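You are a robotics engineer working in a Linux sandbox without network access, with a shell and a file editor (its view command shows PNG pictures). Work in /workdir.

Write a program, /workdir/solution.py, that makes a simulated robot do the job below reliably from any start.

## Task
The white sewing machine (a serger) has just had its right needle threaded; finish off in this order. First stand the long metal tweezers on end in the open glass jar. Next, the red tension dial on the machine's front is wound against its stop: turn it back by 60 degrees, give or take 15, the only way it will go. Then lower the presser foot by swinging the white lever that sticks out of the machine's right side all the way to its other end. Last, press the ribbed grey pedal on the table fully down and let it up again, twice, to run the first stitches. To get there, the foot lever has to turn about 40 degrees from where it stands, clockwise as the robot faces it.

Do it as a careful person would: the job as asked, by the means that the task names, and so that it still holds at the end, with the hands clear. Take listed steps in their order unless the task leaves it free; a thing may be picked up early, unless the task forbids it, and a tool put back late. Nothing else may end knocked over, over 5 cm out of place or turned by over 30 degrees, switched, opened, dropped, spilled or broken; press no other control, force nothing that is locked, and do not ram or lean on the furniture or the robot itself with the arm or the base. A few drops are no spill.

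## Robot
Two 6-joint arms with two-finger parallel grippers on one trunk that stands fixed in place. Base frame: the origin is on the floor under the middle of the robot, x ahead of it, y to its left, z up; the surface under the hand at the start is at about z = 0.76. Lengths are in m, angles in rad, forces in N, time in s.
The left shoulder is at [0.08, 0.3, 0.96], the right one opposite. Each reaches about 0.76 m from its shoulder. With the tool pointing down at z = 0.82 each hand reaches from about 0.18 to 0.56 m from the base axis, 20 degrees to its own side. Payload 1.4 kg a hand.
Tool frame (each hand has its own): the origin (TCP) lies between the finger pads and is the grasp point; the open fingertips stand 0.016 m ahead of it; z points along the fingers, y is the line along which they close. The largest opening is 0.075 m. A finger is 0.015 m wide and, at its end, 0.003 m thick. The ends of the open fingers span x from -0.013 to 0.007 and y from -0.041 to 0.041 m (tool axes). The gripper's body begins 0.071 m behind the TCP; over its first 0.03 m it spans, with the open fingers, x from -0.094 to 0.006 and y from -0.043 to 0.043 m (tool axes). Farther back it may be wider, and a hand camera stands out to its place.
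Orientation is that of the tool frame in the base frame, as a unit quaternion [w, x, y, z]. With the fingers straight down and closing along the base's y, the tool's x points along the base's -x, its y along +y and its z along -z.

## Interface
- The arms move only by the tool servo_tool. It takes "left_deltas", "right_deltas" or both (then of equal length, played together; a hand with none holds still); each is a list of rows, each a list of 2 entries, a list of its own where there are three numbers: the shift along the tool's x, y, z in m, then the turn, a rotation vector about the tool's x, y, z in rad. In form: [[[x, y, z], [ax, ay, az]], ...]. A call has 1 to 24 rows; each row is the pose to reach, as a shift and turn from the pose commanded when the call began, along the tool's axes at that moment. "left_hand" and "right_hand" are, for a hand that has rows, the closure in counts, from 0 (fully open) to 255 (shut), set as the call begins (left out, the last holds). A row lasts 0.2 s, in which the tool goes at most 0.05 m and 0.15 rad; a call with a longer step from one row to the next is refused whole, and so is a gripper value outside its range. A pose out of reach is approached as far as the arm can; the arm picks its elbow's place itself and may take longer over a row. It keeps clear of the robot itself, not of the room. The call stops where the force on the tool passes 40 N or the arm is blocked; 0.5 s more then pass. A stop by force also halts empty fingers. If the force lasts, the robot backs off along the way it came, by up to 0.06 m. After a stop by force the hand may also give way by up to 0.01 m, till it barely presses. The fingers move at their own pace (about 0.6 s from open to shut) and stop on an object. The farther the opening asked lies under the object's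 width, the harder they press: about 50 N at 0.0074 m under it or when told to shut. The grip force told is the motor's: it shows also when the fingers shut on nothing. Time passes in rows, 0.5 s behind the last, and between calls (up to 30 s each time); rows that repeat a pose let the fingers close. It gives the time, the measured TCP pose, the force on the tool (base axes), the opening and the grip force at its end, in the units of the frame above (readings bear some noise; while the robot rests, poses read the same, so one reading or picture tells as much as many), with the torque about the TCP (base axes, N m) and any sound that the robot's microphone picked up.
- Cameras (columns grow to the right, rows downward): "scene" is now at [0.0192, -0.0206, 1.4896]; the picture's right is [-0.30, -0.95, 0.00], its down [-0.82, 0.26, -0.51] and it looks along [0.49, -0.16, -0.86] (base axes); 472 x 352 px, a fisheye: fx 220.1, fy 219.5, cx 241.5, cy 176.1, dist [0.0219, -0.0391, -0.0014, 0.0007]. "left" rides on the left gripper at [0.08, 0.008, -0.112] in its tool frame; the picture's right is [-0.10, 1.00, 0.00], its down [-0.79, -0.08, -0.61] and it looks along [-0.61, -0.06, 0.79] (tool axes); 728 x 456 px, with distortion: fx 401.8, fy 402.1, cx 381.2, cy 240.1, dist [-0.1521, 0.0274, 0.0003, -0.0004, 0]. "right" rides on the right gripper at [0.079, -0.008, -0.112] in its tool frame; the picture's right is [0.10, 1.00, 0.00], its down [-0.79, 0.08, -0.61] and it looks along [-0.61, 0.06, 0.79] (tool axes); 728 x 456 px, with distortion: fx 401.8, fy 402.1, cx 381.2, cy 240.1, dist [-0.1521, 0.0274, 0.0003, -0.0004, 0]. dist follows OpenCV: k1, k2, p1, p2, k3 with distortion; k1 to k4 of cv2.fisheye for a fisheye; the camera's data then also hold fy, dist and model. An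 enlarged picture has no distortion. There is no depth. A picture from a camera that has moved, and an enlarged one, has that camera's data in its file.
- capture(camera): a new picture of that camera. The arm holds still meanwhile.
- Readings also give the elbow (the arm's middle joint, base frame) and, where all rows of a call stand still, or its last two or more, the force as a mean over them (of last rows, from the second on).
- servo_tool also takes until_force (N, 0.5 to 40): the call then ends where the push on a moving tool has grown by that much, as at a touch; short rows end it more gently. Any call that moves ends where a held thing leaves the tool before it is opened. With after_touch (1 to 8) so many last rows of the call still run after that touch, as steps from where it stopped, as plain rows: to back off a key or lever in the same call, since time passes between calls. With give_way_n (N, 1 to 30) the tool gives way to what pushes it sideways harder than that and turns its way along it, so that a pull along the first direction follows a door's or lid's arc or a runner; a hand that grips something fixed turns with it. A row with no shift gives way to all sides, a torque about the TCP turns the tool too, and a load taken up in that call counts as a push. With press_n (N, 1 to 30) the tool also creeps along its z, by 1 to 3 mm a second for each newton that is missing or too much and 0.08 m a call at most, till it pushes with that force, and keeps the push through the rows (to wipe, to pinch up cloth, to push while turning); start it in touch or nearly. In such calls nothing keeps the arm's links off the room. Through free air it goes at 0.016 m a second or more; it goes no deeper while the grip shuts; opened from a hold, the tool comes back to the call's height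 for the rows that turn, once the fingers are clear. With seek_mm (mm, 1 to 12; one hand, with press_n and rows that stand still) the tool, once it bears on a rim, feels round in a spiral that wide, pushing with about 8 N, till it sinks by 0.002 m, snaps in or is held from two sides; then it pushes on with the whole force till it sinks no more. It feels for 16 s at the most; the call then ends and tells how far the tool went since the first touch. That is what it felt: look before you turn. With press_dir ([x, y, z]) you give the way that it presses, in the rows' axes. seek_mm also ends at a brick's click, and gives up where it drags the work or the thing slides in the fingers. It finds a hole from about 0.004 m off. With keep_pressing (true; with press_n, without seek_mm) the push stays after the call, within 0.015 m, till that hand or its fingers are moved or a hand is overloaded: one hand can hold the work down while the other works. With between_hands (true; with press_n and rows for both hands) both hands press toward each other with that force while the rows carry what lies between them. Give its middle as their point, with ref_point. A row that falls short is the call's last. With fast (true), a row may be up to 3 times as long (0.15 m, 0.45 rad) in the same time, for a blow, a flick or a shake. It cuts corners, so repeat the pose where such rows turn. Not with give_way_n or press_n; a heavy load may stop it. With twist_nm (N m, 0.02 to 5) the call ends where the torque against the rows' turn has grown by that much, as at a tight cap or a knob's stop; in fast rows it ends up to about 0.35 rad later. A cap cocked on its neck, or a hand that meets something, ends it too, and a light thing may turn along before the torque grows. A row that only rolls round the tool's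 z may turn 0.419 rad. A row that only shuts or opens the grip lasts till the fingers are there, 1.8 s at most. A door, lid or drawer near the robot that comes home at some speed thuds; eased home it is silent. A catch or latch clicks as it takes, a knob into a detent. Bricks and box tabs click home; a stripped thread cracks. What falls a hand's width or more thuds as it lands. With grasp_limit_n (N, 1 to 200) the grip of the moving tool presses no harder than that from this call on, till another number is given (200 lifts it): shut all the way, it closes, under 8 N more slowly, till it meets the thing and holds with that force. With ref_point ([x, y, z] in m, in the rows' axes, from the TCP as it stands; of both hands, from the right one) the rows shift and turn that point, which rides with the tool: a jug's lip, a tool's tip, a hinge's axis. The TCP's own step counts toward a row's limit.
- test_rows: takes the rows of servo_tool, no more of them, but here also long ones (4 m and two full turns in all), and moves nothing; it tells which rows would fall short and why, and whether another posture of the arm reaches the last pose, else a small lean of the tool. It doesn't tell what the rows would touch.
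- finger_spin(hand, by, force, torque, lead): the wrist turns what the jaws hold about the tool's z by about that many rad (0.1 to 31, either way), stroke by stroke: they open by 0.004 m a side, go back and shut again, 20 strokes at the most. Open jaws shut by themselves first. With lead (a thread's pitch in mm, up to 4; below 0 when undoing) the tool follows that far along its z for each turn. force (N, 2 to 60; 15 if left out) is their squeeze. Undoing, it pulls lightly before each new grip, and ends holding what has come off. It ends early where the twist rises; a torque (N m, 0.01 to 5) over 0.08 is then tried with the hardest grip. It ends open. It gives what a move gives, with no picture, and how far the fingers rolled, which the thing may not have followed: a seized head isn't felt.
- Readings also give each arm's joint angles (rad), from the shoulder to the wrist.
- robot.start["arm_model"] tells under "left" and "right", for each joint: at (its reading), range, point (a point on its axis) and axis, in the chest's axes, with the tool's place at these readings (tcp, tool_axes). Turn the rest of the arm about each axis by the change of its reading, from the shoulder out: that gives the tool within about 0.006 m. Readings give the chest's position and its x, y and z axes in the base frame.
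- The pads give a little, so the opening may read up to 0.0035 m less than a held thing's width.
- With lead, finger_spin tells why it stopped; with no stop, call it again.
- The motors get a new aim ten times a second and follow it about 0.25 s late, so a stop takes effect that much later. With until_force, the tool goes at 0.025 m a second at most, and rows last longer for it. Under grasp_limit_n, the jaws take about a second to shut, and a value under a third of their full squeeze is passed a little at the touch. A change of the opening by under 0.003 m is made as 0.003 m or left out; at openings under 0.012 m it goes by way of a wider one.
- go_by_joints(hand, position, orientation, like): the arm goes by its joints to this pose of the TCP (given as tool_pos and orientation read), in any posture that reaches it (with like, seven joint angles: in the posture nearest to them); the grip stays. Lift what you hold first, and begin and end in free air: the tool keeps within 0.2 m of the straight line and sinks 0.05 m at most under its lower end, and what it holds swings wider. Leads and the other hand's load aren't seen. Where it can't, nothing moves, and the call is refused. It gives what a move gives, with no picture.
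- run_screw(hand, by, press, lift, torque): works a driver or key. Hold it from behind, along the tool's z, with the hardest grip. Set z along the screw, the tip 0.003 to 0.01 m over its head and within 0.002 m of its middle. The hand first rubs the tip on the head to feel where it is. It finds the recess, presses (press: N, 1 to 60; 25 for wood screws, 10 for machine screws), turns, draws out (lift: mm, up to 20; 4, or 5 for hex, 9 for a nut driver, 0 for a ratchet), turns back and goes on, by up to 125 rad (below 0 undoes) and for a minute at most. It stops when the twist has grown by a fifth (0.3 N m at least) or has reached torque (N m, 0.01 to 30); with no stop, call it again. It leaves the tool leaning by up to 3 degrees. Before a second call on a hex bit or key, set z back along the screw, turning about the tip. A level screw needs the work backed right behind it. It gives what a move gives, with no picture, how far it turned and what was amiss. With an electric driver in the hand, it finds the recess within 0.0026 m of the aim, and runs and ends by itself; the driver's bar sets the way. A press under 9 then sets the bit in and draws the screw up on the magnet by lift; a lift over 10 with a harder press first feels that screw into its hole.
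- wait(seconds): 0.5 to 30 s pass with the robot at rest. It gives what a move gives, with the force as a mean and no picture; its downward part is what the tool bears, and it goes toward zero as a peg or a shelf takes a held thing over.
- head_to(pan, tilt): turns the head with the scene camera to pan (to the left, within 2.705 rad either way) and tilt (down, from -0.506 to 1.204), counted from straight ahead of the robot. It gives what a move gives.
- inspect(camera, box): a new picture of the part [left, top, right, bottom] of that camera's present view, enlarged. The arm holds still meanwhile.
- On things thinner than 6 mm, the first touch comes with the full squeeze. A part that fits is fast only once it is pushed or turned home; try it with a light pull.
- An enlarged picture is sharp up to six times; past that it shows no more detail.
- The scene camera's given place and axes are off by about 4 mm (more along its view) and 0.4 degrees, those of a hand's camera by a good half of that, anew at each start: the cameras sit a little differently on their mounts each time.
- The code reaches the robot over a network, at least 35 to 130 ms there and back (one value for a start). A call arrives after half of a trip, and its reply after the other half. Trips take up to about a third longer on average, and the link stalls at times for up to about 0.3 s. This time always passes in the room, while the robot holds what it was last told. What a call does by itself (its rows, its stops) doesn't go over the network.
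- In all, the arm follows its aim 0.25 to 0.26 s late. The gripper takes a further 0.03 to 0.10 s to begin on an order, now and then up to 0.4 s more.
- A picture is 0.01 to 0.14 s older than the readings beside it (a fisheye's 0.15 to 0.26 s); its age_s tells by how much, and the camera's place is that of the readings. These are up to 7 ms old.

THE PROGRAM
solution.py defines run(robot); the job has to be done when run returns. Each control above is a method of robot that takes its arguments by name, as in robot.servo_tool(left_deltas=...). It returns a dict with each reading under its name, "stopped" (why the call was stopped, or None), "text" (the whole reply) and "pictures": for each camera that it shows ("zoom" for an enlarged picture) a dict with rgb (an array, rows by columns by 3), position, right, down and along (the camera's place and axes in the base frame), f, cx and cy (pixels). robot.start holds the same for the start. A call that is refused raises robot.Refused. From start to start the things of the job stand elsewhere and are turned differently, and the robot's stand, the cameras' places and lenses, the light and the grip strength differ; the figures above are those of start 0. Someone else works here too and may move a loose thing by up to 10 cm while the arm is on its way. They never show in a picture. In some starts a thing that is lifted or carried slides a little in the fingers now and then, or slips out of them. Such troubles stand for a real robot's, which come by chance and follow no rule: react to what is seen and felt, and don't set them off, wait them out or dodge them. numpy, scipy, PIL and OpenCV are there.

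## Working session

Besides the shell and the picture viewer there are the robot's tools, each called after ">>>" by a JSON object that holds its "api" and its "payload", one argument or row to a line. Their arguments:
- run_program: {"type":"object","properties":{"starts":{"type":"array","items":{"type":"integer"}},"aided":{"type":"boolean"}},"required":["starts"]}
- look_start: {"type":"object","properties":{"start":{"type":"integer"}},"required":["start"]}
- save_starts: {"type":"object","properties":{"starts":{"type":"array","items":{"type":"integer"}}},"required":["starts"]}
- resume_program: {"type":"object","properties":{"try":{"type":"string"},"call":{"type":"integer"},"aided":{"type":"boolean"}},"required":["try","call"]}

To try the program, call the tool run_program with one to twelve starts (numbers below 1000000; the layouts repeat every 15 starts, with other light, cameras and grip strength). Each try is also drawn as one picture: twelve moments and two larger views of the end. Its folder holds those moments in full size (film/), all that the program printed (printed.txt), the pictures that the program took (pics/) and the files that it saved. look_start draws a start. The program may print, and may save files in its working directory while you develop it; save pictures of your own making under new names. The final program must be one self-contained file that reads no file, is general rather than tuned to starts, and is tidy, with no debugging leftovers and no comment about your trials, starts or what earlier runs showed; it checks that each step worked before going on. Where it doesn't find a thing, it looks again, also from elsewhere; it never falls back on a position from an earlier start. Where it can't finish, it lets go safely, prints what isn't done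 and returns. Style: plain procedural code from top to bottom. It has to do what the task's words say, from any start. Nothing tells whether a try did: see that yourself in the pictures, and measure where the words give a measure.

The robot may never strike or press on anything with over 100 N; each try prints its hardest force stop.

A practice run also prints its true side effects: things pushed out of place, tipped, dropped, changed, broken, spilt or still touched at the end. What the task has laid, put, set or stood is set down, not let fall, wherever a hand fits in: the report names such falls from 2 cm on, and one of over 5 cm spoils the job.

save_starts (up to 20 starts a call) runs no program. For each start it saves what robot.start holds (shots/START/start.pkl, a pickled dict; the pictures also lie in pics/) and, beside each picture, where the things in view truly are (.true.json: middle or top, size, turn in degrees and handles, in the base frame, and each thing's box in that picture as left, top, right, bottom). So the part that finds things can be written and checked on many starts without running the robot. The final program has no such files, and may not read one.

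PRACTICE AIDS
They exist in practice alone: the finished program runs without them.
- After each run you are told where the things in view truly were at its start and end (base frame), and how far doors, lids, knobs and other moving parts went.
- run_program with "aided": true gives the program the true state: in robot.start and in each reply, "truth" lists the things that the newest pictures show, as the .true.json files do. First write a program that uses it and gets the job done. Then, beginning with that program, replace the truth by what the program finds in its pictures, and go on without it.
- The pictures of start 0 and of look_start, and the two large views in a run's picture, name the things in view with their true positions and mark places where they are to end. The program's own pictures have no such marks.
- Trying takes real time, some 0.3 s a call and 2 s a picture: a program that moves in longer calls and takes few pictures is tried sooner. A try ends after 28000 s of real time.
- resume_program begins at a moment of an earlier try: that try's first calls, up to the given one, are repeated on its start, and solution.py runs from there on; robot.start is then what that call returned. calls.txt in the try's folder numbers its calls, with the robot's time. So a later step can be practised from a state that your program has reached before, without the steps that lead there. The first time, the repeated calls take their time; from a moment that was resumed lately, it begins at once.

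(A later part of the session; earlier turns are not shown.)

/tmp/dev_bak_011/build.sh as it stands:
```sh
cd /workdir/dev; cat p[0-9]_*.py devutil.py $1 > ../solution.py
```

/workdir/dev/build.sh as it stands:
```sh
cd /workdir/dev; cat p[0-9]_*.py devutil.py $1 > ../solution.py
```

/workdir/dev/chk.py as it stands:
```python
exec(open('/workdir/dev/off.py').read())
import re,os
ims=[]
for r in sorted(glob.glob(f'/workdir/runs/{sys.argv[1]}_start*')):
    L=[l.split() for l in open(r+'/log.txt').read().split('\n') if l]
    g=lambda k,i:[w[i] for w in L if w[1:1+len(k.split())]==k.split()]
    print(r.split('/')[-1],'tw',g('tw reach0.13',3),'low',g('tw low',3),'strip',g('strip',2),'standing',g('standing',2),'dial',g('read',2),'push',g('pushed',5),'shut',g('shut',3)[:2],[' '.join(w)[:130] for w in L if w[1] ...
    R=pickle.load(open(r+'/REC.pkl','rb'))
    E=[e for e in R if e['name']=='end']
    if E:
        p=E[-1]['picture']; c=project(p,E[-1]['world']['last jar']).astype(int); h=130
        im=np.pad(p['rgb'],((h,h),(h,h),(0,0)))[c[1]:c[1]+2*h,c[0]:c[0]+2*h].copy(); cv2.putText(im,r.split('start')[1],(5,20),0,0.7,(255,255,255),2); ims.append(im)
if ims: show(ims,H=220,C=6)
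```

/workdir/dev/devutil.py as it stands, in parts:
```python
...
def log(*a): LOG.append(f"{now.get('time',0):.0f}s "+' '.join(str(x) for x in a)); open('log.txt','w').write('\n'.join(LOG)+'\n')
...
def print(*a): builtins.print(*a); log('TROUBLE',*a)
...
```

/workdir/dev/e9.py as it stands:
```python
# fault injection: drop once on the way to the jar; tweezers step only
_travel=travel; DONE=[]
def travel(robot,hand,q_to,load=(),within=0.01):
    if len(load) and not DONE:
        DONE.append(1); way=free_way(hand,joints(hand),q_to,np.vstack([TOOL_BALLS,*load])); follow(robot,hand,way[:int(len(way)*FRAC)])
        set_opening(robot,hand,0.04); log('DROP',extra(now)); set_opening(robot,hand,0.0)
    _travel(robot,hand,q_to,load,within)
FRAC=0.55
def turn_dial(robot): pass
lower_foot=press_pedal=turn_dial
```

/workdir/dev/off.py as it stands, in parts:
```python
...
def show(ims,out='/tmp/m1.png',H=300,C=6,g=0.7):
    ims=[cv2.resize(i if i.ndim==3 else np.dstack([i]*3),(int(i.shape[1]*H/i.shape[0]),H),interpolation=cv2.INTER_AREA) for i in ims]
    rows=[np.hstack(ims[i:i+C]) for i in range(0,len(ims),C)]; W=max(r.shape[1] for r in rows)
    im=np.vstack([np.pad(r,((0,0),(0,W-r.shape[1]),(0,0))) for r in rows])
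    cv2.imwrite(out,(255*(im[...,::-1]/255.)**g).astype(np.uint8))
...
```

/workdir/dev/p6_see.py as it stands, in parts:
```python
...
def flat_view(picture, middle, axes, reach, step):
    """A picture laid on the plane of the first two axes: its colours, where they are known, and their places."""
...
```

>>> {"api": "run_program", "payload": {
  "starts": [47,36,43],
  "aided": true
}}

```text
start 47: the program ran to its end; ended at 396 s after 345 calls; force stops 0; side effects: none; picture: runs/027_start47/film.png
truly, at the start (base frame, m): button jar middle [0.256, -0.054, 0.809], turned -169.0 degrees; foot lever middle [0.762, -0.258, 0.951], turned to 36.0 degrees (shut -8.0, open 36.0); pedal middle [0.542, -0.35, 0.797], turned to -0.0 degrees (shut 0.0, open 12.0); woven swatch middle [0.54, 0.269, 0.761], its own corners [[0.474, 0.309, 0.761], [0.48, 0.224, 0.761], [0.605, 0.23, 0.761], [0.599, 0.314, 0.761]], 100% lying open; foot control middle [0.542, -0.35, 0.769], turned -90.0 degrees; woven swatch middle [0.545, 0.384, 0.761], its own corners [[0.486, 0.433, 0.761], [0.479, 0.349, 0.761], [0.603, 0.335, 0.761], [0.61, 0.419, 0.761]], 100% lying open; front cover middle [0.617, -0.18, 0.786], turned to 90.0 degrees (shut 0.0, open 90.0); jersey swatch middle [0.54, 0.494, 0.76], its own corners [[0.475, 0.535, 0.76], [0.479, 0.45, 0.76], [0.604, 0.454, 0.76], [0.6, 0.538, 0.76]], 100% lying open; serger plug middle [0.535, -0.535, 0.801], turned -90.0 degrees; lint brush middle [0.671, 0.369, 0.765], turned -85.0 degrees; pin dish middle [0.695, 0.222, 0.771], turned -90.0 degrees; fabric offcut middle [0.545, 0.572, 0.761], its own corners [[0.497, 0.582, 0.761], [0.501, 0.558, 0.761], [0.593, 0.563, 0.761], [0.588, 0.588,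 0.761]], 100% lying open; looper air button middle [0.714, -0.185, 0.86], slid to -0.0 (shut 0.0, open 0.002); threading lever middle [0.696, -0.15, 0.823], turned to -0.0 degrees (shut 0.0, open 80.0); needle pack middle [0.735, 0.3, 0.763], turned -96.0 degrees; needle pack middle [0.739, 0.355, 0.763], turned -89.0 degrees
truly, at the end (base frame, m): button jar middle [0.256, -0.054, 0.809], turned -169.0 degrees; foot lever middle [0.762, -0.271, 0.928], turned to -8.0 degrees (shut -8.0, open 36.0); pedal middle [0.542, -0.35, 0.797], turned to -0.0 degrees (shut 0.0, open 12.0)
truly, parts that move: foot lever turns from -8 (shut) to 36 (open) degrees: 36 at the start, -8 to 36 on the way, -8 at the end; pedal turns from 0 (shut) to 12 (open) degrees: -0 at the start, -0 to 12 on the way, -0 at the end; front cover turns from 0 (shut) to 90 (open) degrees: 90 at the start, 90 to 90 on the way, 90 at the end; looper air button slides from 0 (shut) to 2 (open) mm: -0 at the start, -0 to -0 on the way, -0 at the end; threading lever turns from 0 (shut) to 80 (open) degrees: -0 at the start, -0 to -0 on the way, -0 at the end; feed dog slides from -3 (shut) to 3 (open) mm: 0 at the start, 0 to 0 on the way, 0 at the end; presser foot slides from -1 (shut) to 5 (open) mm: 5 at the start, 4.9 to 5 on the way, 4.9 at the end; red tension dial turns from -60 (shut) to 60 (open) degrees: -60 at the start, -60 to -0.9 on the way, -0.9 at the end
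Trouble at the step 'stand the tweezers in the jar': the tweezers aren't where they were.
Trouble at the step 'press the pedal twice': it is out of reach.

start 36: the program ran to its end; ended at 362 s after 327 calls; force stops 0; side effects: none; picture: runs/027_start36/film.png
truly, at the start (base frame, m): tweezers middle [0.348, -0.201, 0.764], turned 37.0 degrees; button jar middle [0.311, 0.059, 0.809], turned 40.0 degrees; foot lever middle [0.762, -0.258, 0.951], turned to 36.0 degrees (shut -8.0, open 36.0); pedal middle [0.542, -0.35, 0.797], turned to -0.0 degrees (shut 0.0, open 12.0); tweezer leg middle [0.345, -0.21, 0.764], turned to -0.0 degrees (shut 0.0, open 5.0); foot control middle [0.542, -0.35, 0.769], turned -90.0 degrees; woven swatch middle [0.54, 0.269, 0.761], its own corners [[0.474, 0.309, 0.761], [0.48, 0.224, 0.761], [0.605, 0.23, 0.761], [0.599, 0.314, 0.761]], 100% lying open; woven swatch middle [0.545, 0.384, 0.761], its own corners [[0.486, 0.433, 0.761], [0.479, 0.349, 0.761], [0.603, 0.335, 0.761], [0.61, 0.419, 0.761]], 100% lying open; front cover middle [0.617, -0.18, 0.786], turned to 90.0 degrees (shut 0.0, open 90.0); jersey swatch middle [0.54, 0.494, 0.76], its own corners [[0.475, 0.535, 0.76], [0.479, 0.45, 0.76], [0.604, 0.454, 0.76], [0.6, 0.538, 0.76]], 100% lying open; serger plug middle [0.535, -0.535, 0.801], turned -90.0 degrees; lint brush middle [0.671, 0.369, 0.765], turned -85.0 degrees; pin dish middle [0.695, 0.222, 0.771], turned -90.0 degrees; fabric offcut middle [0.545, 0.572, 0.761], its own corners [[0.497, 0.582, 0.761], [0.501, 0.558, 0.761], [0.593, 0.563, 0.761], [0.588, 0.588, 0.761]], 100% lying open; threading lever middle [0.696, -0.15, 0.823], turned to -0.0 degrees (shut 0.0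, open 80.0); needle pack middle [0.735, 0.3, 0.763], turned -96.0 degrees
truly, at the end (base frame, m): button jar middle [0.311, 0.059, 0.809], turned 40.0 degrees; foot lever middle [0.762, -0.271, 0.928], turned to -8.0 degrees (shut -8.0, open 36.0); pedal middle [0.542, -0.35, 0.797], turned to -0.0 degrees (shut 0.0, open 12.0)
truly, parts that move: foot lever turns from -8 (shut) to 36 (open) degrees: 36 at the start, -8 to 36 on the way, -8 at the end; pedal turns from 0 (shut) to 12 (open) degrees: -0 at the start, -0 to 12 on the way, -0 at the end; tweezer leg turns from 0 (shut) to 5 (open) degrees: -0 at the start, -0 to 4.6 on the way, -0 at the end; front cover turns from 0 (shut) to 90 (open) degrees: 90 at the start, 90 to 90 on the way, 90 at the end; threading lever turns from 0 (shut) to 80 (open) degrees: -0 at the start, -0 to -0 on the way, -0 at the end; looper fine-tuning knob turns from -90 (shut) to 50 (open) degrees: -0 at the start, -0 to -0 on the way, 0 at the end; feed dog slides from -3 (shut) to 3 (open) mm: 0 at the start, 0 to 0 on the way, 0 at the end; needle bar slides from 0 (shut) to 25 (open) mm: 0 at the start, 0 to 0 on the way, 0 at the end
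Trouble at the step 'press the pedal twice': it is out of reach.

start 43: the program ran to its end; ended at 340 s after 305 calls; force stops 0; side effects: none; picture: runs/027_start43/film.png
truly, at the start (base frame, m): tweezers middle [0.42, 0.02, 0.764], turned 45.0 degrees; button jar middle [0.245, 0.196, 0.809], turned 107.0 degrees; pedal middle [0.525, 0.171, 0.797], turned to -0.0 degrees (shut 0.0, open 12.0); front cover middle [0.458, 0.344, 0.786], turned to 90.0 degrees (shut 0.0, open 90.0); threading lever middle [0.492, 0.421, 0.823], turned to -0.0 degrees (shut 0.0, open 80.0); looper fine-tuning knob middle [0.519, 0.469, 0.878], turned to -0.0 degrees (shut -90.0, open 50.0); foot control middle [0.525, 0.171, 0.769], turned -45.0 degrees; stitch length dial middle [0.604, 0.409, 0.89], turned to 0.0 degrees (shut -60.0, open 60.0); serger middle [0.564, 0.49, 1.005], turned -45.0 degrees; foot control cord middle [0.676, 0.339, 0.788]; tweezer leg middle [0.419, 0.01, 0.764], turned to -0.0 degrees (shut 0.0, open 5.0); serger cord middle [0.71, 0.272, 0.792]; serger plug middle [0.651, 0.035, 0.801], turned -45.0 degrees; cherry board top [0.754, 0.205, 0.782], turned -45.0 degrees; thread cone middle [0.806, 0.2, 0.84], turned 25.0 degrees; thread cone middle [0.795, 0.463, 0.849], turned 75.0 degrees
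truly, at the end (base frame, m): button jar middle [0.245, 0.196, 0.809], turned 107.0 degrees; foot lever middle [0.624, 0.383, 0.928], turned to -8.0 degrees (shut -8.0, open 36.0); pedal middle [0.525, 0.171, 0.797], turned to -0.0 degrees (shut 0.0, open 12.0)
truly, parts that move: pedal turns from 0 (shut) to 12 (open) degrees: -0 at the start, -0 to 12 on the way, -0 at the end; front cover turns from 0 (shut) to 90 (open) degrees: 90 at the start, 90 to 90 on the way, 90 at the end; threading lever turns from 0 (shut) to 80 (open) degrees: -0 at the start, -0 to -0 on the way, -0 at the end; looper fine-tuning knob turns from -90 (shut) to 50 (open) degrees: -0 at the start, -0 to -0 on the way, 0 at the end; stitch length dial turns from -60 (shut) to 60 (open) degrees: 0 at the start, 0 to 0 on the way, 0 at the end; tweezer leg turns from 0 (shut) to 5 (open) degrees: -0 at the start, -0 to 4.6 on the way, -0 at the end; foot lever turns from -8 (shut) to 36 (open) degrees: 36 at the start, -8 to 36 on the way, -8 at the end; red tension dial turns from -60 (shut) to 60 (open) degrees: -60 at the start, -60 to -0.9 on the way, -0.9 at the end
Trouble at the step 'press the pedal twice': the pedal isn't where it was.
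```

```bash
cd /workdir && python3 dev/chk.py 027; grep -h course runs/027_start*/log.txt | cut -c1-200
```

```text
027_start36 tw ['0.28', '0.82', '0.63'] low ['0.87', '0.91'] strip ['0.99', '0.98'] standing ['1.0'] dial ['-60.0', '-30.0', '0.0'] push ['20', '27', '60', '41', '41'] shut ['0.002', '0.016'] ["285s TROUBLE Trouble at the step 'press the pedal twice': it is out of reach."]
027_start43 tw ['0.86', '0.8'] low ['0.76', '0.87'] strip ['0.98', '0.95'] standing ['0.9'] dial ['-60.5', '-29.0', '0.0'] push ['19', '23', '62', '41', '42'] shut ['0.0021', '0.0161'] ["268s TROUBLE Trouble at the step 'press the pedal twice': the pedal isn't where it was."]
027_start47 tw ['0.94', '0.51', '0.94', '0.88'] low ['0.67'] strip ['0.99', '0.97'] standing ['0.99'] dial ['-60.0', '-29.0', '0.0'] push ['21', '28', '59', '39', '39'] shut ['0.002', '0.0159'] ["116s TROUBLE Trouble at the step 'stand the tweezers in the jar': the tweezers aren't where they were.", "323s TROUBLE Trouble at the step 'press the pedal twice': it is out of reach."]
147s course 4/1/1 10/2/1 14/1/1 20/1/4 20/1/12 20/1/23 20/1/2
192s course 6/1/1 13/2/0 14/1/2 18/2/2 24/1/1 27/1/2 27/1/3 27/2/5 26/2/1
273s course 7/1/-1 9/1/1 20/1/0 20/1/2 20/1/3 21/1/3 29/3/3 37/2/4 46/1/3 51/1/4 59/2/4 60/1/5 60/2/4 58/2/-1
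327s course 3/2/0 9/1/0 13/1/0 18/1/2 18/2/3 21/1/6 23/2/10 25/2/11 30/3/13 33/3/13 35/3/14 37/3/16 41/4/18 40/4/21 41/3/24 20/3/5
353s course 5/1/1 13/0/1 19/0/2 20/1/5 22/1/8 25/1/10 29/2/12 32/2/12 35/3/14 37/3/16 41/2/18 40/3/21 41/2/24 24/2/6
128s course 5/0/1 11/1/1 18/3/2 18/3/3 19/3/7 18/4/3
172s course 6/1/2 12/1/0 15/1/1 20/0/1 22/1/5 23/2/5 23/2/7 22/3/2
249s course 5/1/2 13/1/2 20/1/3 26/1/1 33/1/3 40/1/3 46/1/3 52/2/2 58/3/4 59/3/6 61/3/7 61/3/8 62/3/8 58/3/1
304s course 10/1/2 17/2/3 19/2/6 21/1/7 23/1/9 28/3/10 31/3/13 33/3/14 38/2/15 40/3/18 41/4/21 41/3/24 27/3/9
332s course 3/1/1 7/1/1 11/2/0 17/2/4 18/2/7 20/1/8 24/3/10 27/3/11 32/2/13 35/3/14 38/4/17 41/3/18 42/3/20 41/3/24 22/2/6
178s course 6/1/2 12/1/1 18/1/2 20/1/8 20/0/14 21/0/19 20/0/2
224s course 5/1/2 10/1/1 16/1/5 21/2/2 25/1/2 27/1/4 28/2/5 28/2/4 27/3/1
312s course 2/1/-1 4/1/-1 7/2/0 10/0/2 17/1/1 18/1/4 18/2/3 21/2/3 22/2/2 33/3/3 41/1/2 48/0/5 56/1/5 58/0/6 58/1/6 59/1/6 54/1/-4
363s course 4/1/1 10/1/1 12/2/2 17/1/2 18/1/6 20/2/8 24/1/9 28/3/11 31/3/11 34/3/15 36/3/16 39/4/17 39/3/21 39/3/23 21/1/5
388s course 7/0/1 14/1/2 17/1/4 17/1/6 21/1/7 23/2/9 27/2/11 30/3/12 33/3/14 36/4/15 39/4/16 39/3/21 39/3/21 25/3/7
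```

```bash
cd /workdir && sh dev/build.sh e9.py
```

```text
(no output)
```

>>> {"api": "run_program", "payload": {
  "starts": [37,30,39],
  "aided": true
}}

```text
start 37: the program ran to its end; ended at 297 s after 257 calls; force stops 0; side effects: none; picture: runs/028_start37/film.png
truly, at the start (base frame, m): tweezers middle [0.269, -0.26, 0.764], turned 133.0 degrees; button jar middle [0.245, -0.032, 0.809], turned 2.0 degrees; foot lever middle [0.662, -0.208, 0.951], turned to 36.0 degrees (shut -8.0, open 36.0); pedal middle [0.442, -0.3, 0.797], turned to -0.0 degrees (shut 0.0, open 12.0); foot control middle [0.442, -0.3, 0.769], turned -90.0 degrees; woven swatch middle [0.44, 0.319, 0.761], its own corners [[0.374, 0.359, 0.761], [0.38, 0.274, 0.761], [0.505, 0.28, 0.761], [0.499, 0.364, 0.761]], 100% lying open; tweezer leg middle [0.278, -0.262, 0.764], turned to -0.0 degrees (shut 0.0, open 5.0); woven swatch middle [0.445, 0.434, 0.761], its own corners [[0.386, 0.483, 0.761], [0.379, 0.399, 0.761], [0.503, 0.385, 0.761], [0.51, 0.469, 0.761]], 100% lying open; serger plug middle [0.435, -0.485, 0.801], turned -90.0 degrees; pin dish middle [0.595, 0.272, 0.771], turned -90.0 degrees; front cover middle [0.517, -0.13, 0.786], turned to 90.0 degrees (shut 0.0, open 90.0); lint brush middle [0.571, 0.419, 0.765], turned -85.0 degrees; needle pack middle [0.635, 0.35, 0.763], turned -96.0 degrees; serger cord middle [0.644, -0.36, 0.792]; looper air button middle [0.614, -0.135, 0.86], slid to -0.0 (shut 0.0, open 0.002); jersey swatch middle [0.44, 0.544, 0.76], its own corners [[0.375, 0.585, 0.76], [0.379, 0.5, 0.76], [0.504, 0.504, 0.76], [0.5, 0.588, 0.76]], 100% lying open
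truly, at the end (base frame, m): tweezers middle [0.24, -0.033, 0.83], turned -78.0 degrees; button jar middle [0.244, -0.038, 0.809], turned 0.0 degrees; foot lever middle [0.662, -0.208, 0.951], turned to 36.0 degrees (shut -8.0, open 36.0); pedal middle [0.442, -0.3, 0.797], turned to -0.0 degrees (shut 0.0, open 12.0)
truly, parts that move: foot lever turns from -8 (shut) to 36 (open) degrees: 36 at the start, 36 to 36 on the way, 36 at the end; pedal turns from 0 (shut) to 12 (open) degrees: -0 at the start, -0 to -0 on the way, -0 at the end; tweezer leg turns from 0 (shut) to 5 (open) degrees: -0 at the start, -0 to 4.6 on the way, -0 at the end; front cover turns from 0 (shut) to 90 (open) degrees: 90 at the start, 90 to 90 on the way, 90 at the end; looper air button slides from 0 (shut) to 2 (open) mm: -0 at the start, -0 to -0 on the way, -0 at the end; threading lever turns from 0 (shut) to 80 (open) degrees: -0 at the start, -0 to -0 on the way, -0 at the end; looper fine-tuning knob turns from -90 (shut) to 50 (open) degrees: -0 at the start, -0 to -0 on the way, -0 at the end; red tension dial turns from -60 (shut) to 60 (open) degrees: -60 at the start, -60 to -60 on the way, -60 at the end
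Trouble at the step 'stand the tweezers in the jar': the tweezers aren't in the fingers.

start 30: the program ran to its end; ended at 199 s after 165 calls; force stops 0; side effects: none; picture: runs/028_start30/film.png
truly, at the start (base frame, m): button jar middle [0.255, 0.153, 0.809], turned -68.0 degrees; foot lever middle [0.662, -0.158, 0.951], turned to 36.0 degrees (shut -8.0, open 36.0); pedal middle [0.442, -0.25, 0.797], turned to -0.0 degrees (shut 0.0, open 12.0); foot control middle [0.442, -0.25, 0.769], turned -90.0 degrees; woven swatch middle [0.44, 0.369, 0.761], its own corners [[0.374, 0.409, 0.761], [0.38, 0.324, 0.761], [0.505, 0.33, 0.761], [0.499, 0.414, 0.761]], 100% lying open; serger plug middle [0.435, -0.435, 0.801], turned -90.0 degrees; woven swatch middle [0.445, 0.484, 0.761], its own corners [[0.386, 0.533, 0.761], [0.379, 0.449, 0.761], [0.503, 0.435, 0.761], [0.51, 0.519, 0.761]], 100% lying open; pin dish middle [0.595, 0.322, 0.771], turned -90.0 degrees; tweezer leg middle [0.297, -0.114, 0.764], turned to -0.0 degrees (shut 0.0, open 5.0); serger cord middle [0.644, -0.31, 0.792]; front cover middle [0.517, -0.08, 0.786], turned to 90.0 degrees (shut 0.0, open 90.0); lint brush middle [0.571, 0.469, 0.765], turned -85.0 degrees; needle pack middle [0.635, 0.4, 0.763], turned -96.0 degrees; foot control cord middle [0.667, -0.238, 0.788]; thread cone middle [0.662, -0.429, 0.84], turned -20.0 degrees; looper air button middle [0.614, -0.085, 0.86], slid to -0.0 (shut 0.0, open 0.002)
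truly, at the end (base frame, m): tweezers middle [0.289, 0.013, 0.766], turned 25.0 degrees; button jar middle [0.255, 0.153, 0.809], turned -68.0 degrees; foot lever middle [0.662, -0.158, 0.951], turned to 36.0 degrees (shut -8.0, open 36.0); pedal middle [0.442, -0.25, 0.797], turned to -0.0 degrees (shut 0.0, open 12.0)
truly, parts that move: foot lever turns from -8 (shut) to 36 (open) degrees: 36 at the start, 36 to 36 on the way, 36 at the end; pedal turns from 0 (shut) to 12 (open) degrees: -0 at the start, -0 to -0 on the way, -0 at the end; tweezer leg turns from 0 (shut) to 5 (open) degrees: -0 at the start, -0 to 4.6 on the way, -0 at the end; front cover turns from 0 (shut) to 90 (open) degrees: 90 at the start, 90 to 90 on the way, 90 at the end; looper air button slides from 0 (shut) to 2 (open) mm: -0 at the start, -0 to -0 on the way, -0 at the end; stitch length dial turns from -60 (shut) to 60 (open) degrees: 0 at the start, 0 to 0 on the way, 0 at the end; threading lever turns from 0 (shut) to 80 (open) degrees: -0 at the start, -0 to -0 on the way, -0 at the end; looper fine-tuning knob turns from -90 (shut) to 50 (open) degrees: -0 at the start, -0 to -0 on the way, -0 at the end
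Trouble at the step 'stand the tweezers in the jar': the tweezers aren't in the fingers.

start 39: the program ran to its end; ended at 419 s after 363 calls; force stops 0; side effects: none; picture: runs/028_start39/film.png
truly, at the start (base frame, m): tweezers middle [0.302, -0.257, 0.764], turned -126.0 degrees; button jar middle [0.353, -0.055, 0.809], turned -30.0 degrees; foot lever middle [0.662, -0.158, 0.951], turned to 36.0 degrees (shut -8.0, open 36.0); pedal middle [0.442, -0.25, 0.797], turned to -0.0 degrees (shut 0.0, open 12.0); foot control middle [0.442, -0.25, 0.769], turned -90.0 degrees; woven swatch middle [0.44, 0.369, 0.761], its own corners [[0.374, 0.409, 0.761], [0.38, 0.324, 0.761], [0.505, 0.33, 0.761], [0.499, 0.414, 0.761]], 100% lying open; serger plug middle [0.435, -0.435, 0.801], turned -90.0 degrees; tweezer leg middle [0.302, -0.247, 0.764], turned to -0.0 degrees (shut 0.0, open 5.0); woven swatch middle [0.445, 0.484, 0.761], its own corners [[0.386, 0.533, 0.761], [0.379, 0.449, 0.761], [0.503, 0.435, 0.761], [0.51, 0.519, 0.761]], 100% lying open; pin dish middle [0.595, 0.322, 0.771], turned -90.0 degrees; serger cord middle [0.644, -0.31, 0.792]; front cover middle [0.517, -0.08, 0.786], turned to 90.0 degrees (shut 0.0, open 90.0); lint brush middle [0.571, 0.469, 0.765], turned -85.0 degrees; needle pack middle [0.635, 0.4, 0.763], turned -96.0 degrees; foot control cord middle [0.667, -0.238, 0.788]; glass-head pin middle [0.685, 0.238, 0.798], turned -103.0 degrees
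truly, at the end (base frame, m): tweezers middle [0.481, 0.005, 0.779], turned 132.0 degrees; button jar middle [0.353, -0.055, 0.809], turned -30.0 degrees; foot lever middle [0.662, -0.158, 0.951], turned to 36.0 degrees (shut -8.0, open 36.0); pedal middle [0.442, -0.25, 0.797], turned to -0.0 degrees (shut 0.0, open 12.0)
truly, parts that move: foot lever turns from -8 (shut) to 36 (open) degrees: 36 at the start, 36 to 36 on the way, 36 at the end; pedal turns from 0 (shut) to 12 (open) degrees: -0 at the start, -0 to -0 on the way, -0 at the end; tweezer leg turns from 0 (shut) to 5 (open) degrees: -0 at the start, -0 to 4.6 on the way, -0 at the end; front cover turns from 0 (shut) to 90 (open) degrees: 90 at the start, 90 to 90 on the way, 90 at the end; looper air button slides from 0 (shut) to 2 (open) mm: -0 at the start, -0 to -0 on the way, -0 at the end; threading lever turns from 0 (shut) to 80 (open) degrees: -0 at the start, -0 to -0 on the way, -0 at the end; looper fine-tuning knob turns from -90 (shut) to 50 (open) degrees: -0 at the start, -0 to -0 on the way, -0 at the end; red tension dial turns from -60 (shut) to 60 (open) degrees: -60 at the start, -60 to -60 on the way, -60 at the end
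Trouble at the step 'stand the tweezers in the jar': the tweezers aren't in the fingers.
Trouble at the step 'stand the tweezers in the jar': the tweezers can't be brought to the jar from where they lie.
Trouble at the step 'stand the tweezers in the jar': the tweezers can't be brought to the jar from where they lie.
Trouble at the step 'stand the tweezers in the jar': the tweezers can't be brought to the jar from where they lie.
Trouble at the step 'stand the tweezers in the jar': the tweezers can't be brought to the jar from where they lie.
Trouble at the step 'stand the tweezers in the jar': the tweezers can't be brought to the jar from where they lie.
Trouble at the step 'stand the tweezers in the jar': the tweezers can't be brought to the jar from where they lie.
Not done: stand the tweezers in the jar; turn the red dial back; lower the presser foot; press the pedal twice.
```

```bash
cd /workdir && python3 dev/chk.py 028 | sed "s/Trouble at the step 'stand the tweezers in the jar'://g"
```

```text
028_start30 tw ['0.8', '0.7'] low ['0.78', '0.75'] strip ['0.21'] standing ['0.64'] dial [] push ['22'] shut ['0.0018', '0.0'] ["176s TROUBLE  the tweezers aren't in the fingers."]
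028_start37 tw ['0.86', '0.77', '0.69', '0.7'] low ['0.9', '0.7'] strip ['0.07', '0.96', '0.99'] standing ['0.38', '1.0'] dial [] push ['23', '22', '27'] shut ['0.002', '0.0'] ["155s reply None ['heard: thud']", "166s TROUBLE  the tweezers aren't in the fingers."]
028_start39 tw ['0.87', '0.94', '0.28', '0.67', '0.66', '0.67', '0.66', '0.66', '0.66'] low ['0.88'] strip ['0.11'] standing ['0.25', '0.26', '0.19', '0.25', '0.25', '0.22'] dial [] push ['23'] shut ['0.002', '0.0'] ["157s reply None ['heard: thud']", "168s TROUBLE  the tweezers aren't in the fingers.", "267s TROUBLE  the tweezers can't be brought to the jar from where they lie.", "297s TROUBLE  the tweezers can't be brought to the jar from where they lie.", "327s TROUBLE  the tweezers can't be brought to the jar from where they lie.", "358s TROUBLE  the tweezers can't be brought to the jar from where they lie.", "388s TROUBLE  the tweezers can't be brought to the jar from where they lie.", "418s TROUBLE  the tweezers can't be brought to the jar from where they lie.", '418s TROUBLE Not done: stand the tweezers in the jar; turn the red dial back; lower the presser foot; press the pedal twice.']
```

```bash
cd /workdir; python3 - <<'EOF'
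exec(open('/workdir/dev/off.py').read())
ims=[]
for r in ['028_start30','028_start37']:
    e=[e for e in pickle.load(open(f'/workdir/runs/{r}/REC.pkl','rb')) if e['name']=='end'][0]
    p,o=e['picture'],e['empty']; print(r,(p['jar']-o['jar'])*1000,p['position']-o['position'])
    a,b=(flat_view(x,p['jar'],np.eye(3),0.045,0.0003)[0] for x in (p,o))
    d=np.log(a+8)-np.log(b+8); d=np.linalg.norm(cv2.GaussianBlur(d-np.median(d,axis=(0,1)),(0,0),3),axis=-1); print(np.median(d),d.max())
    ims+=[a.astype(np.uint8),b.astype(np.uint8),np.clip(d*800,0,255).astype(np.uint8)]
show(ims,H=270,C=6)
EOF
```

```text
028_start30 [-0.8  0.   0. ] [0.001 0.    0.   ]
0.040673535 1.108705
028_start37 [0. 0. 0.] [-0.  0. -0.]
0.034662858 0.52560276
```

View /tmp/m1.png

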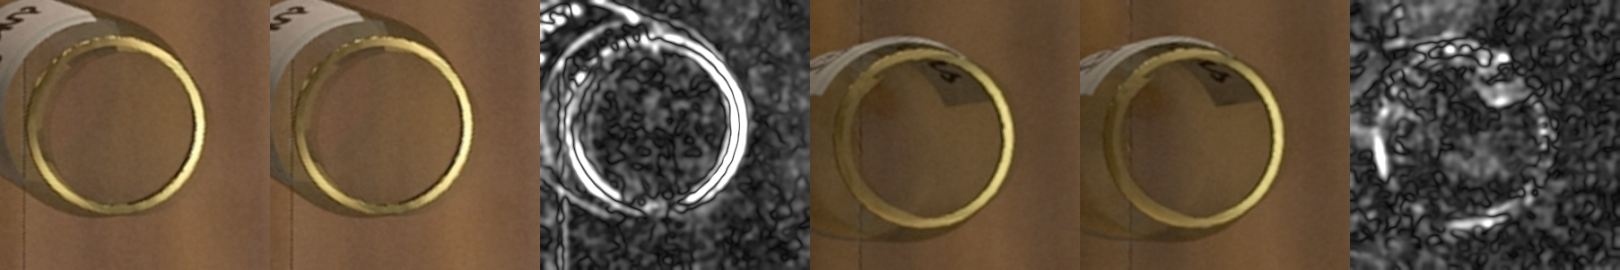

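```bash
cd /workdir; ls; ls dev; cat dev/p8_tweezers.py
```

```text
__pycache__
dev
pics
runs
shots
solution.py
start0
build.sh
cal.pkl
calib_dev.py
chk.py
common.py
devutil.py
e0.py
e1.py
e10.py
e11.py
e12.py
e13.py
e14.py
e2.py
e3.py
e4.py
e5.py
e6.py
e7.py
e8.py
e9.py
edit.py
layouts.py
lib0.py
mkcal.py
mont.py
off.py
old
p1_head.py
p2_geom.py
p3_move.py
p4_cam.py
p5_plan.py
p6_see.py
p7_find.py
p8_tweezers.py
p9_controls.py
t_cal.py
t_jar.py
t_plan.py
t_strip.py
t_tw.py


# ---------------------------------------------------------------- the tweezers

def look_at_jar(robot):
    """The head's close view of the jar and the air above it, or None if the jar is no longer there."""
    picture = head_look(robot, world["last jar"] + UP * 0.05, 0.12)
    score, jar = see_jar(picture, world["last jar"], 0.1)
    return dict(picture, jar=jar) if score > HINT and np.linalg.norm(jar - world["last jar"]) < 0.008 else None


def find_jar(robot):
    world["jar"] = find(robot, "jar", see_jar)[0] - world["head error"]


def take_tweezers(robot):
    """Find and pick up the tweezers. Gives the hand, and their free end and its direction in its axes."""
    find_jar(robot)
    empty = look_at_jar(robot)
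    middle, to_tips = find(robot, "tweezers", see_tweezers)
    hand, grip = plan_pick(middle, to_tips, SIDE)
    ready(robot, hand)
    set_opening(robot, hand, 0.075)

    picture = look_from_above(robot, hand, world["jar"], 0.07, joints(hand))
    score, jar = see_jar(picture, world["jar"], 0.07) if picture else (0, None)
    if score > HINT and np.linalg.norm(world["last jar"] - jar) < 0.022:
        world["jar"], world["head error"] = jar, world["last jar"] - jar

    picture = look_from_above(robot, hand, middle, 0.12, joints_for(hand, *pick_poses(middle, to_tips, grip)[0][0]))
    if picture:
        score, middle, to_tips = see_tweezers(picture, middle, 0.13)
        if score < SURE:
            raise RuntimeError("the tweezers aren't where they were")
        hand, grip = plan_pick(middle, to_tips, [hand])
    set_opening(robot, hand, 0.04)
    travel(robot, hand, joints_for(hand, *pick_poses(middle, to_tips, grip)[0][0]))
    score, jar = see_jar(head_look(robot, world["last jar"], 0.18), world["last jar"], 0.16)
    if score > SURE and np.linalg.norm(world["last jar"] - jar) > 0.008:
        raise RuntimeError("the jar has been moved")

    seen_whole = middle
    for _ in range(3):
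        (high, low, (down, axes), out), held = pick_poses(middle, to_tips, grip)
        settle(robot, hand, *low, within=0.003)
        planned = middle
        angles = np.arctan2(to_tips[1], to_tips[0]) + np.radians(np.arange(-6, 7, 2))
        score, middle, to_tips = see_tweezers(hand_view(robot, hand), middle, 0.1, [grip[0]], angles)
        lengthwise = (middle - seen_whole) @ to_tips
        middle = middle - to_tips * (lengthwise - np.clip(lengthwise, -0.008, 0.008))
        if score < HINT or abs(lengthwise) > 0.04 or np.linalg.norm(middle - planned) > 0.025:
            raise RuntimeError("the tweezers aren't where they were")
        if np.linalg.norm(middle - planned) < 0.005:
            break

    push_home(robot, hand, [(down + UP * rise, axes) for rise in np.arange(0.024, -0.015, -0.001)], 15, lead=6)
    world["taken"], world["empty jar"] = (hand, high, out), empty
    set_opening(robot, hand, 0.0)
    settle(robot, hand, *out, within=0.004, step=0.008)
    settle(robot, hand, *high, within=0.01)
    return hand, held


def see_held(picture, empty, hand, as_taken):
    """How the tweezers now sit in the fingers: the score, and their free end and its direction in the tool's axes."""
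    tip, along = as_taken
    tcp, axes = pose(hand)
    tcp = tcp + world["head error"]
    gripped = tip - along * (TWEEZERS_LENGTH - GRIP_FROM_END)
    plane = axes @ np.column_stack([along, unit(UP - along * along[2])])
    score, start, way = see_strip(picture, empty, tcp + axes @ gripped, plane, (0.035, 0.11), 0.015,
                                  np.radians(np.arange(-46, 100, 2)))
    if score < SURE and now[hand + "_finger_gap"] < 0.0003:
        raise RuntimeError("the tweezers aren't in the fingers")
    along = axes.T @ way
    aside = axes.T @ (start - tcp) - gripped
    return score, (gripped + aside - along * (aside @ along) + along * (TWEEZERS_LENGTH - GRIP_FROM_END), along)


def aim_at_jar(robot, hand, as_taken):
    """Bring the held tweezers' free end into the jar's mouth. Gives the hand's pose for the jar's floor.

    The head sees how they sit in the fingers. Where they are felt there but too thin to be seen from
    any side, they are taken to sit as they were picked up.
    """
    held = as_taken
    for _ in range(10):
        manner = plan_place(hand, held)[1]
        if manner is None:
            raise RuntimeError("the jar is out of reach")
        beside, over = place_poses(held, *manner)[:2]
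        load = [[*(held[0] - held[1] * back), 0.008] for back in (0, 0.03, 0.06, 0.09)]
        travel(robot, hand, joints_for(hand, *beside), load)
        empty = look_at_jar(robot)
        if empty:
            world["empty jar"] = world["empty jar"] or empty
            settle(robot, hand, *over, within=0.003, step=0.015)
        picture = empty and look_at_jar(robot)
        if not picture:
            world["empty jar"] = None
            find_jar(robot)
            continue

        planned = held
        score, seen = see_held(picture, empty, hand, as_taken)
        in_sight = score > SURE
        if in_sight:
            held = seen
        elif len(world["blind headings"]) < 2:
            world["blind headings"].append(manner[0])
            continue
        _, over, mouth, floor = place_poses(held, *manner)
        if np.linalg.norm(held[0] - planned[0]) > 0.012 or pose_room(hand, [over, mouth, floor]) <= 0:
            continue

        settle(robot, hand, *over, within=0.003, step=0.01)
        settle(robot, hand, *mouth, within=0.003, step=0.01)
        picture = look_at_jar(robot)
        if picture:
            score, seen = see_held(picture, empty, hand, as_taken)
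            if not in_sight or (score > HINT and np.linalg.norm(seen[0] - held[0]) < 0.018):
                return floor
        settle(robot, hand, *over, within=0.005, step=0.01)
    raise RuntimeError("the tweezers can't be brought into the jar's mouth")


def put_in_jar(robot, hand, held):
    """Lower the held tweezers into the jar until they stand on its floor, and let go."""
    tcp, axes = aim_at_jar(robot, hand, held)
    way = unit(tcp - pose(hand)[0])
    course = [(tcp + way * depth, axes) for depth in np.arange(-0.025, 0.02, 0.001)]
    settle(robot, hand, *course[0], within=0.004, step=0.008)
    if push_home(robot, hand, course, 8, lead=5) < 5:
        raise RuntimeError("the tweezers don't go down to the jar's floor")
    set_opening(robot, hand, 0.03)
    del world["taken"]
    withdraw(robot, hand)


def seen_in_jar(robot):
    """Whether the jar's mouth shows a strip that it didn't show while it was empty."""
    empty = world.get("empty jar")
    if not empty:
        return False
    find_jar(robot)
    picture = look_at_jar(robot)
    if not picture:
        return False
    empty = dict(empty, position=empty["position"] + picture["jar"] - empty["jar"])
    return see_strip(picture, empty, picture["jar"], np.eye(3), (-0.014, 0.014), 0.018,
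                     np.radians(np.arange(0, 180, 6)))[0] > SURE


def stand_tweezers(robot):
    if not seen_in_jar(robot):
        put_in_jar(robot, *take_tweezers(robot))
        if not seen_in_jar(robot):
            raise RuntimeError("the tweezers aren't seen in the jar")
    world["jar filled"] = True
```

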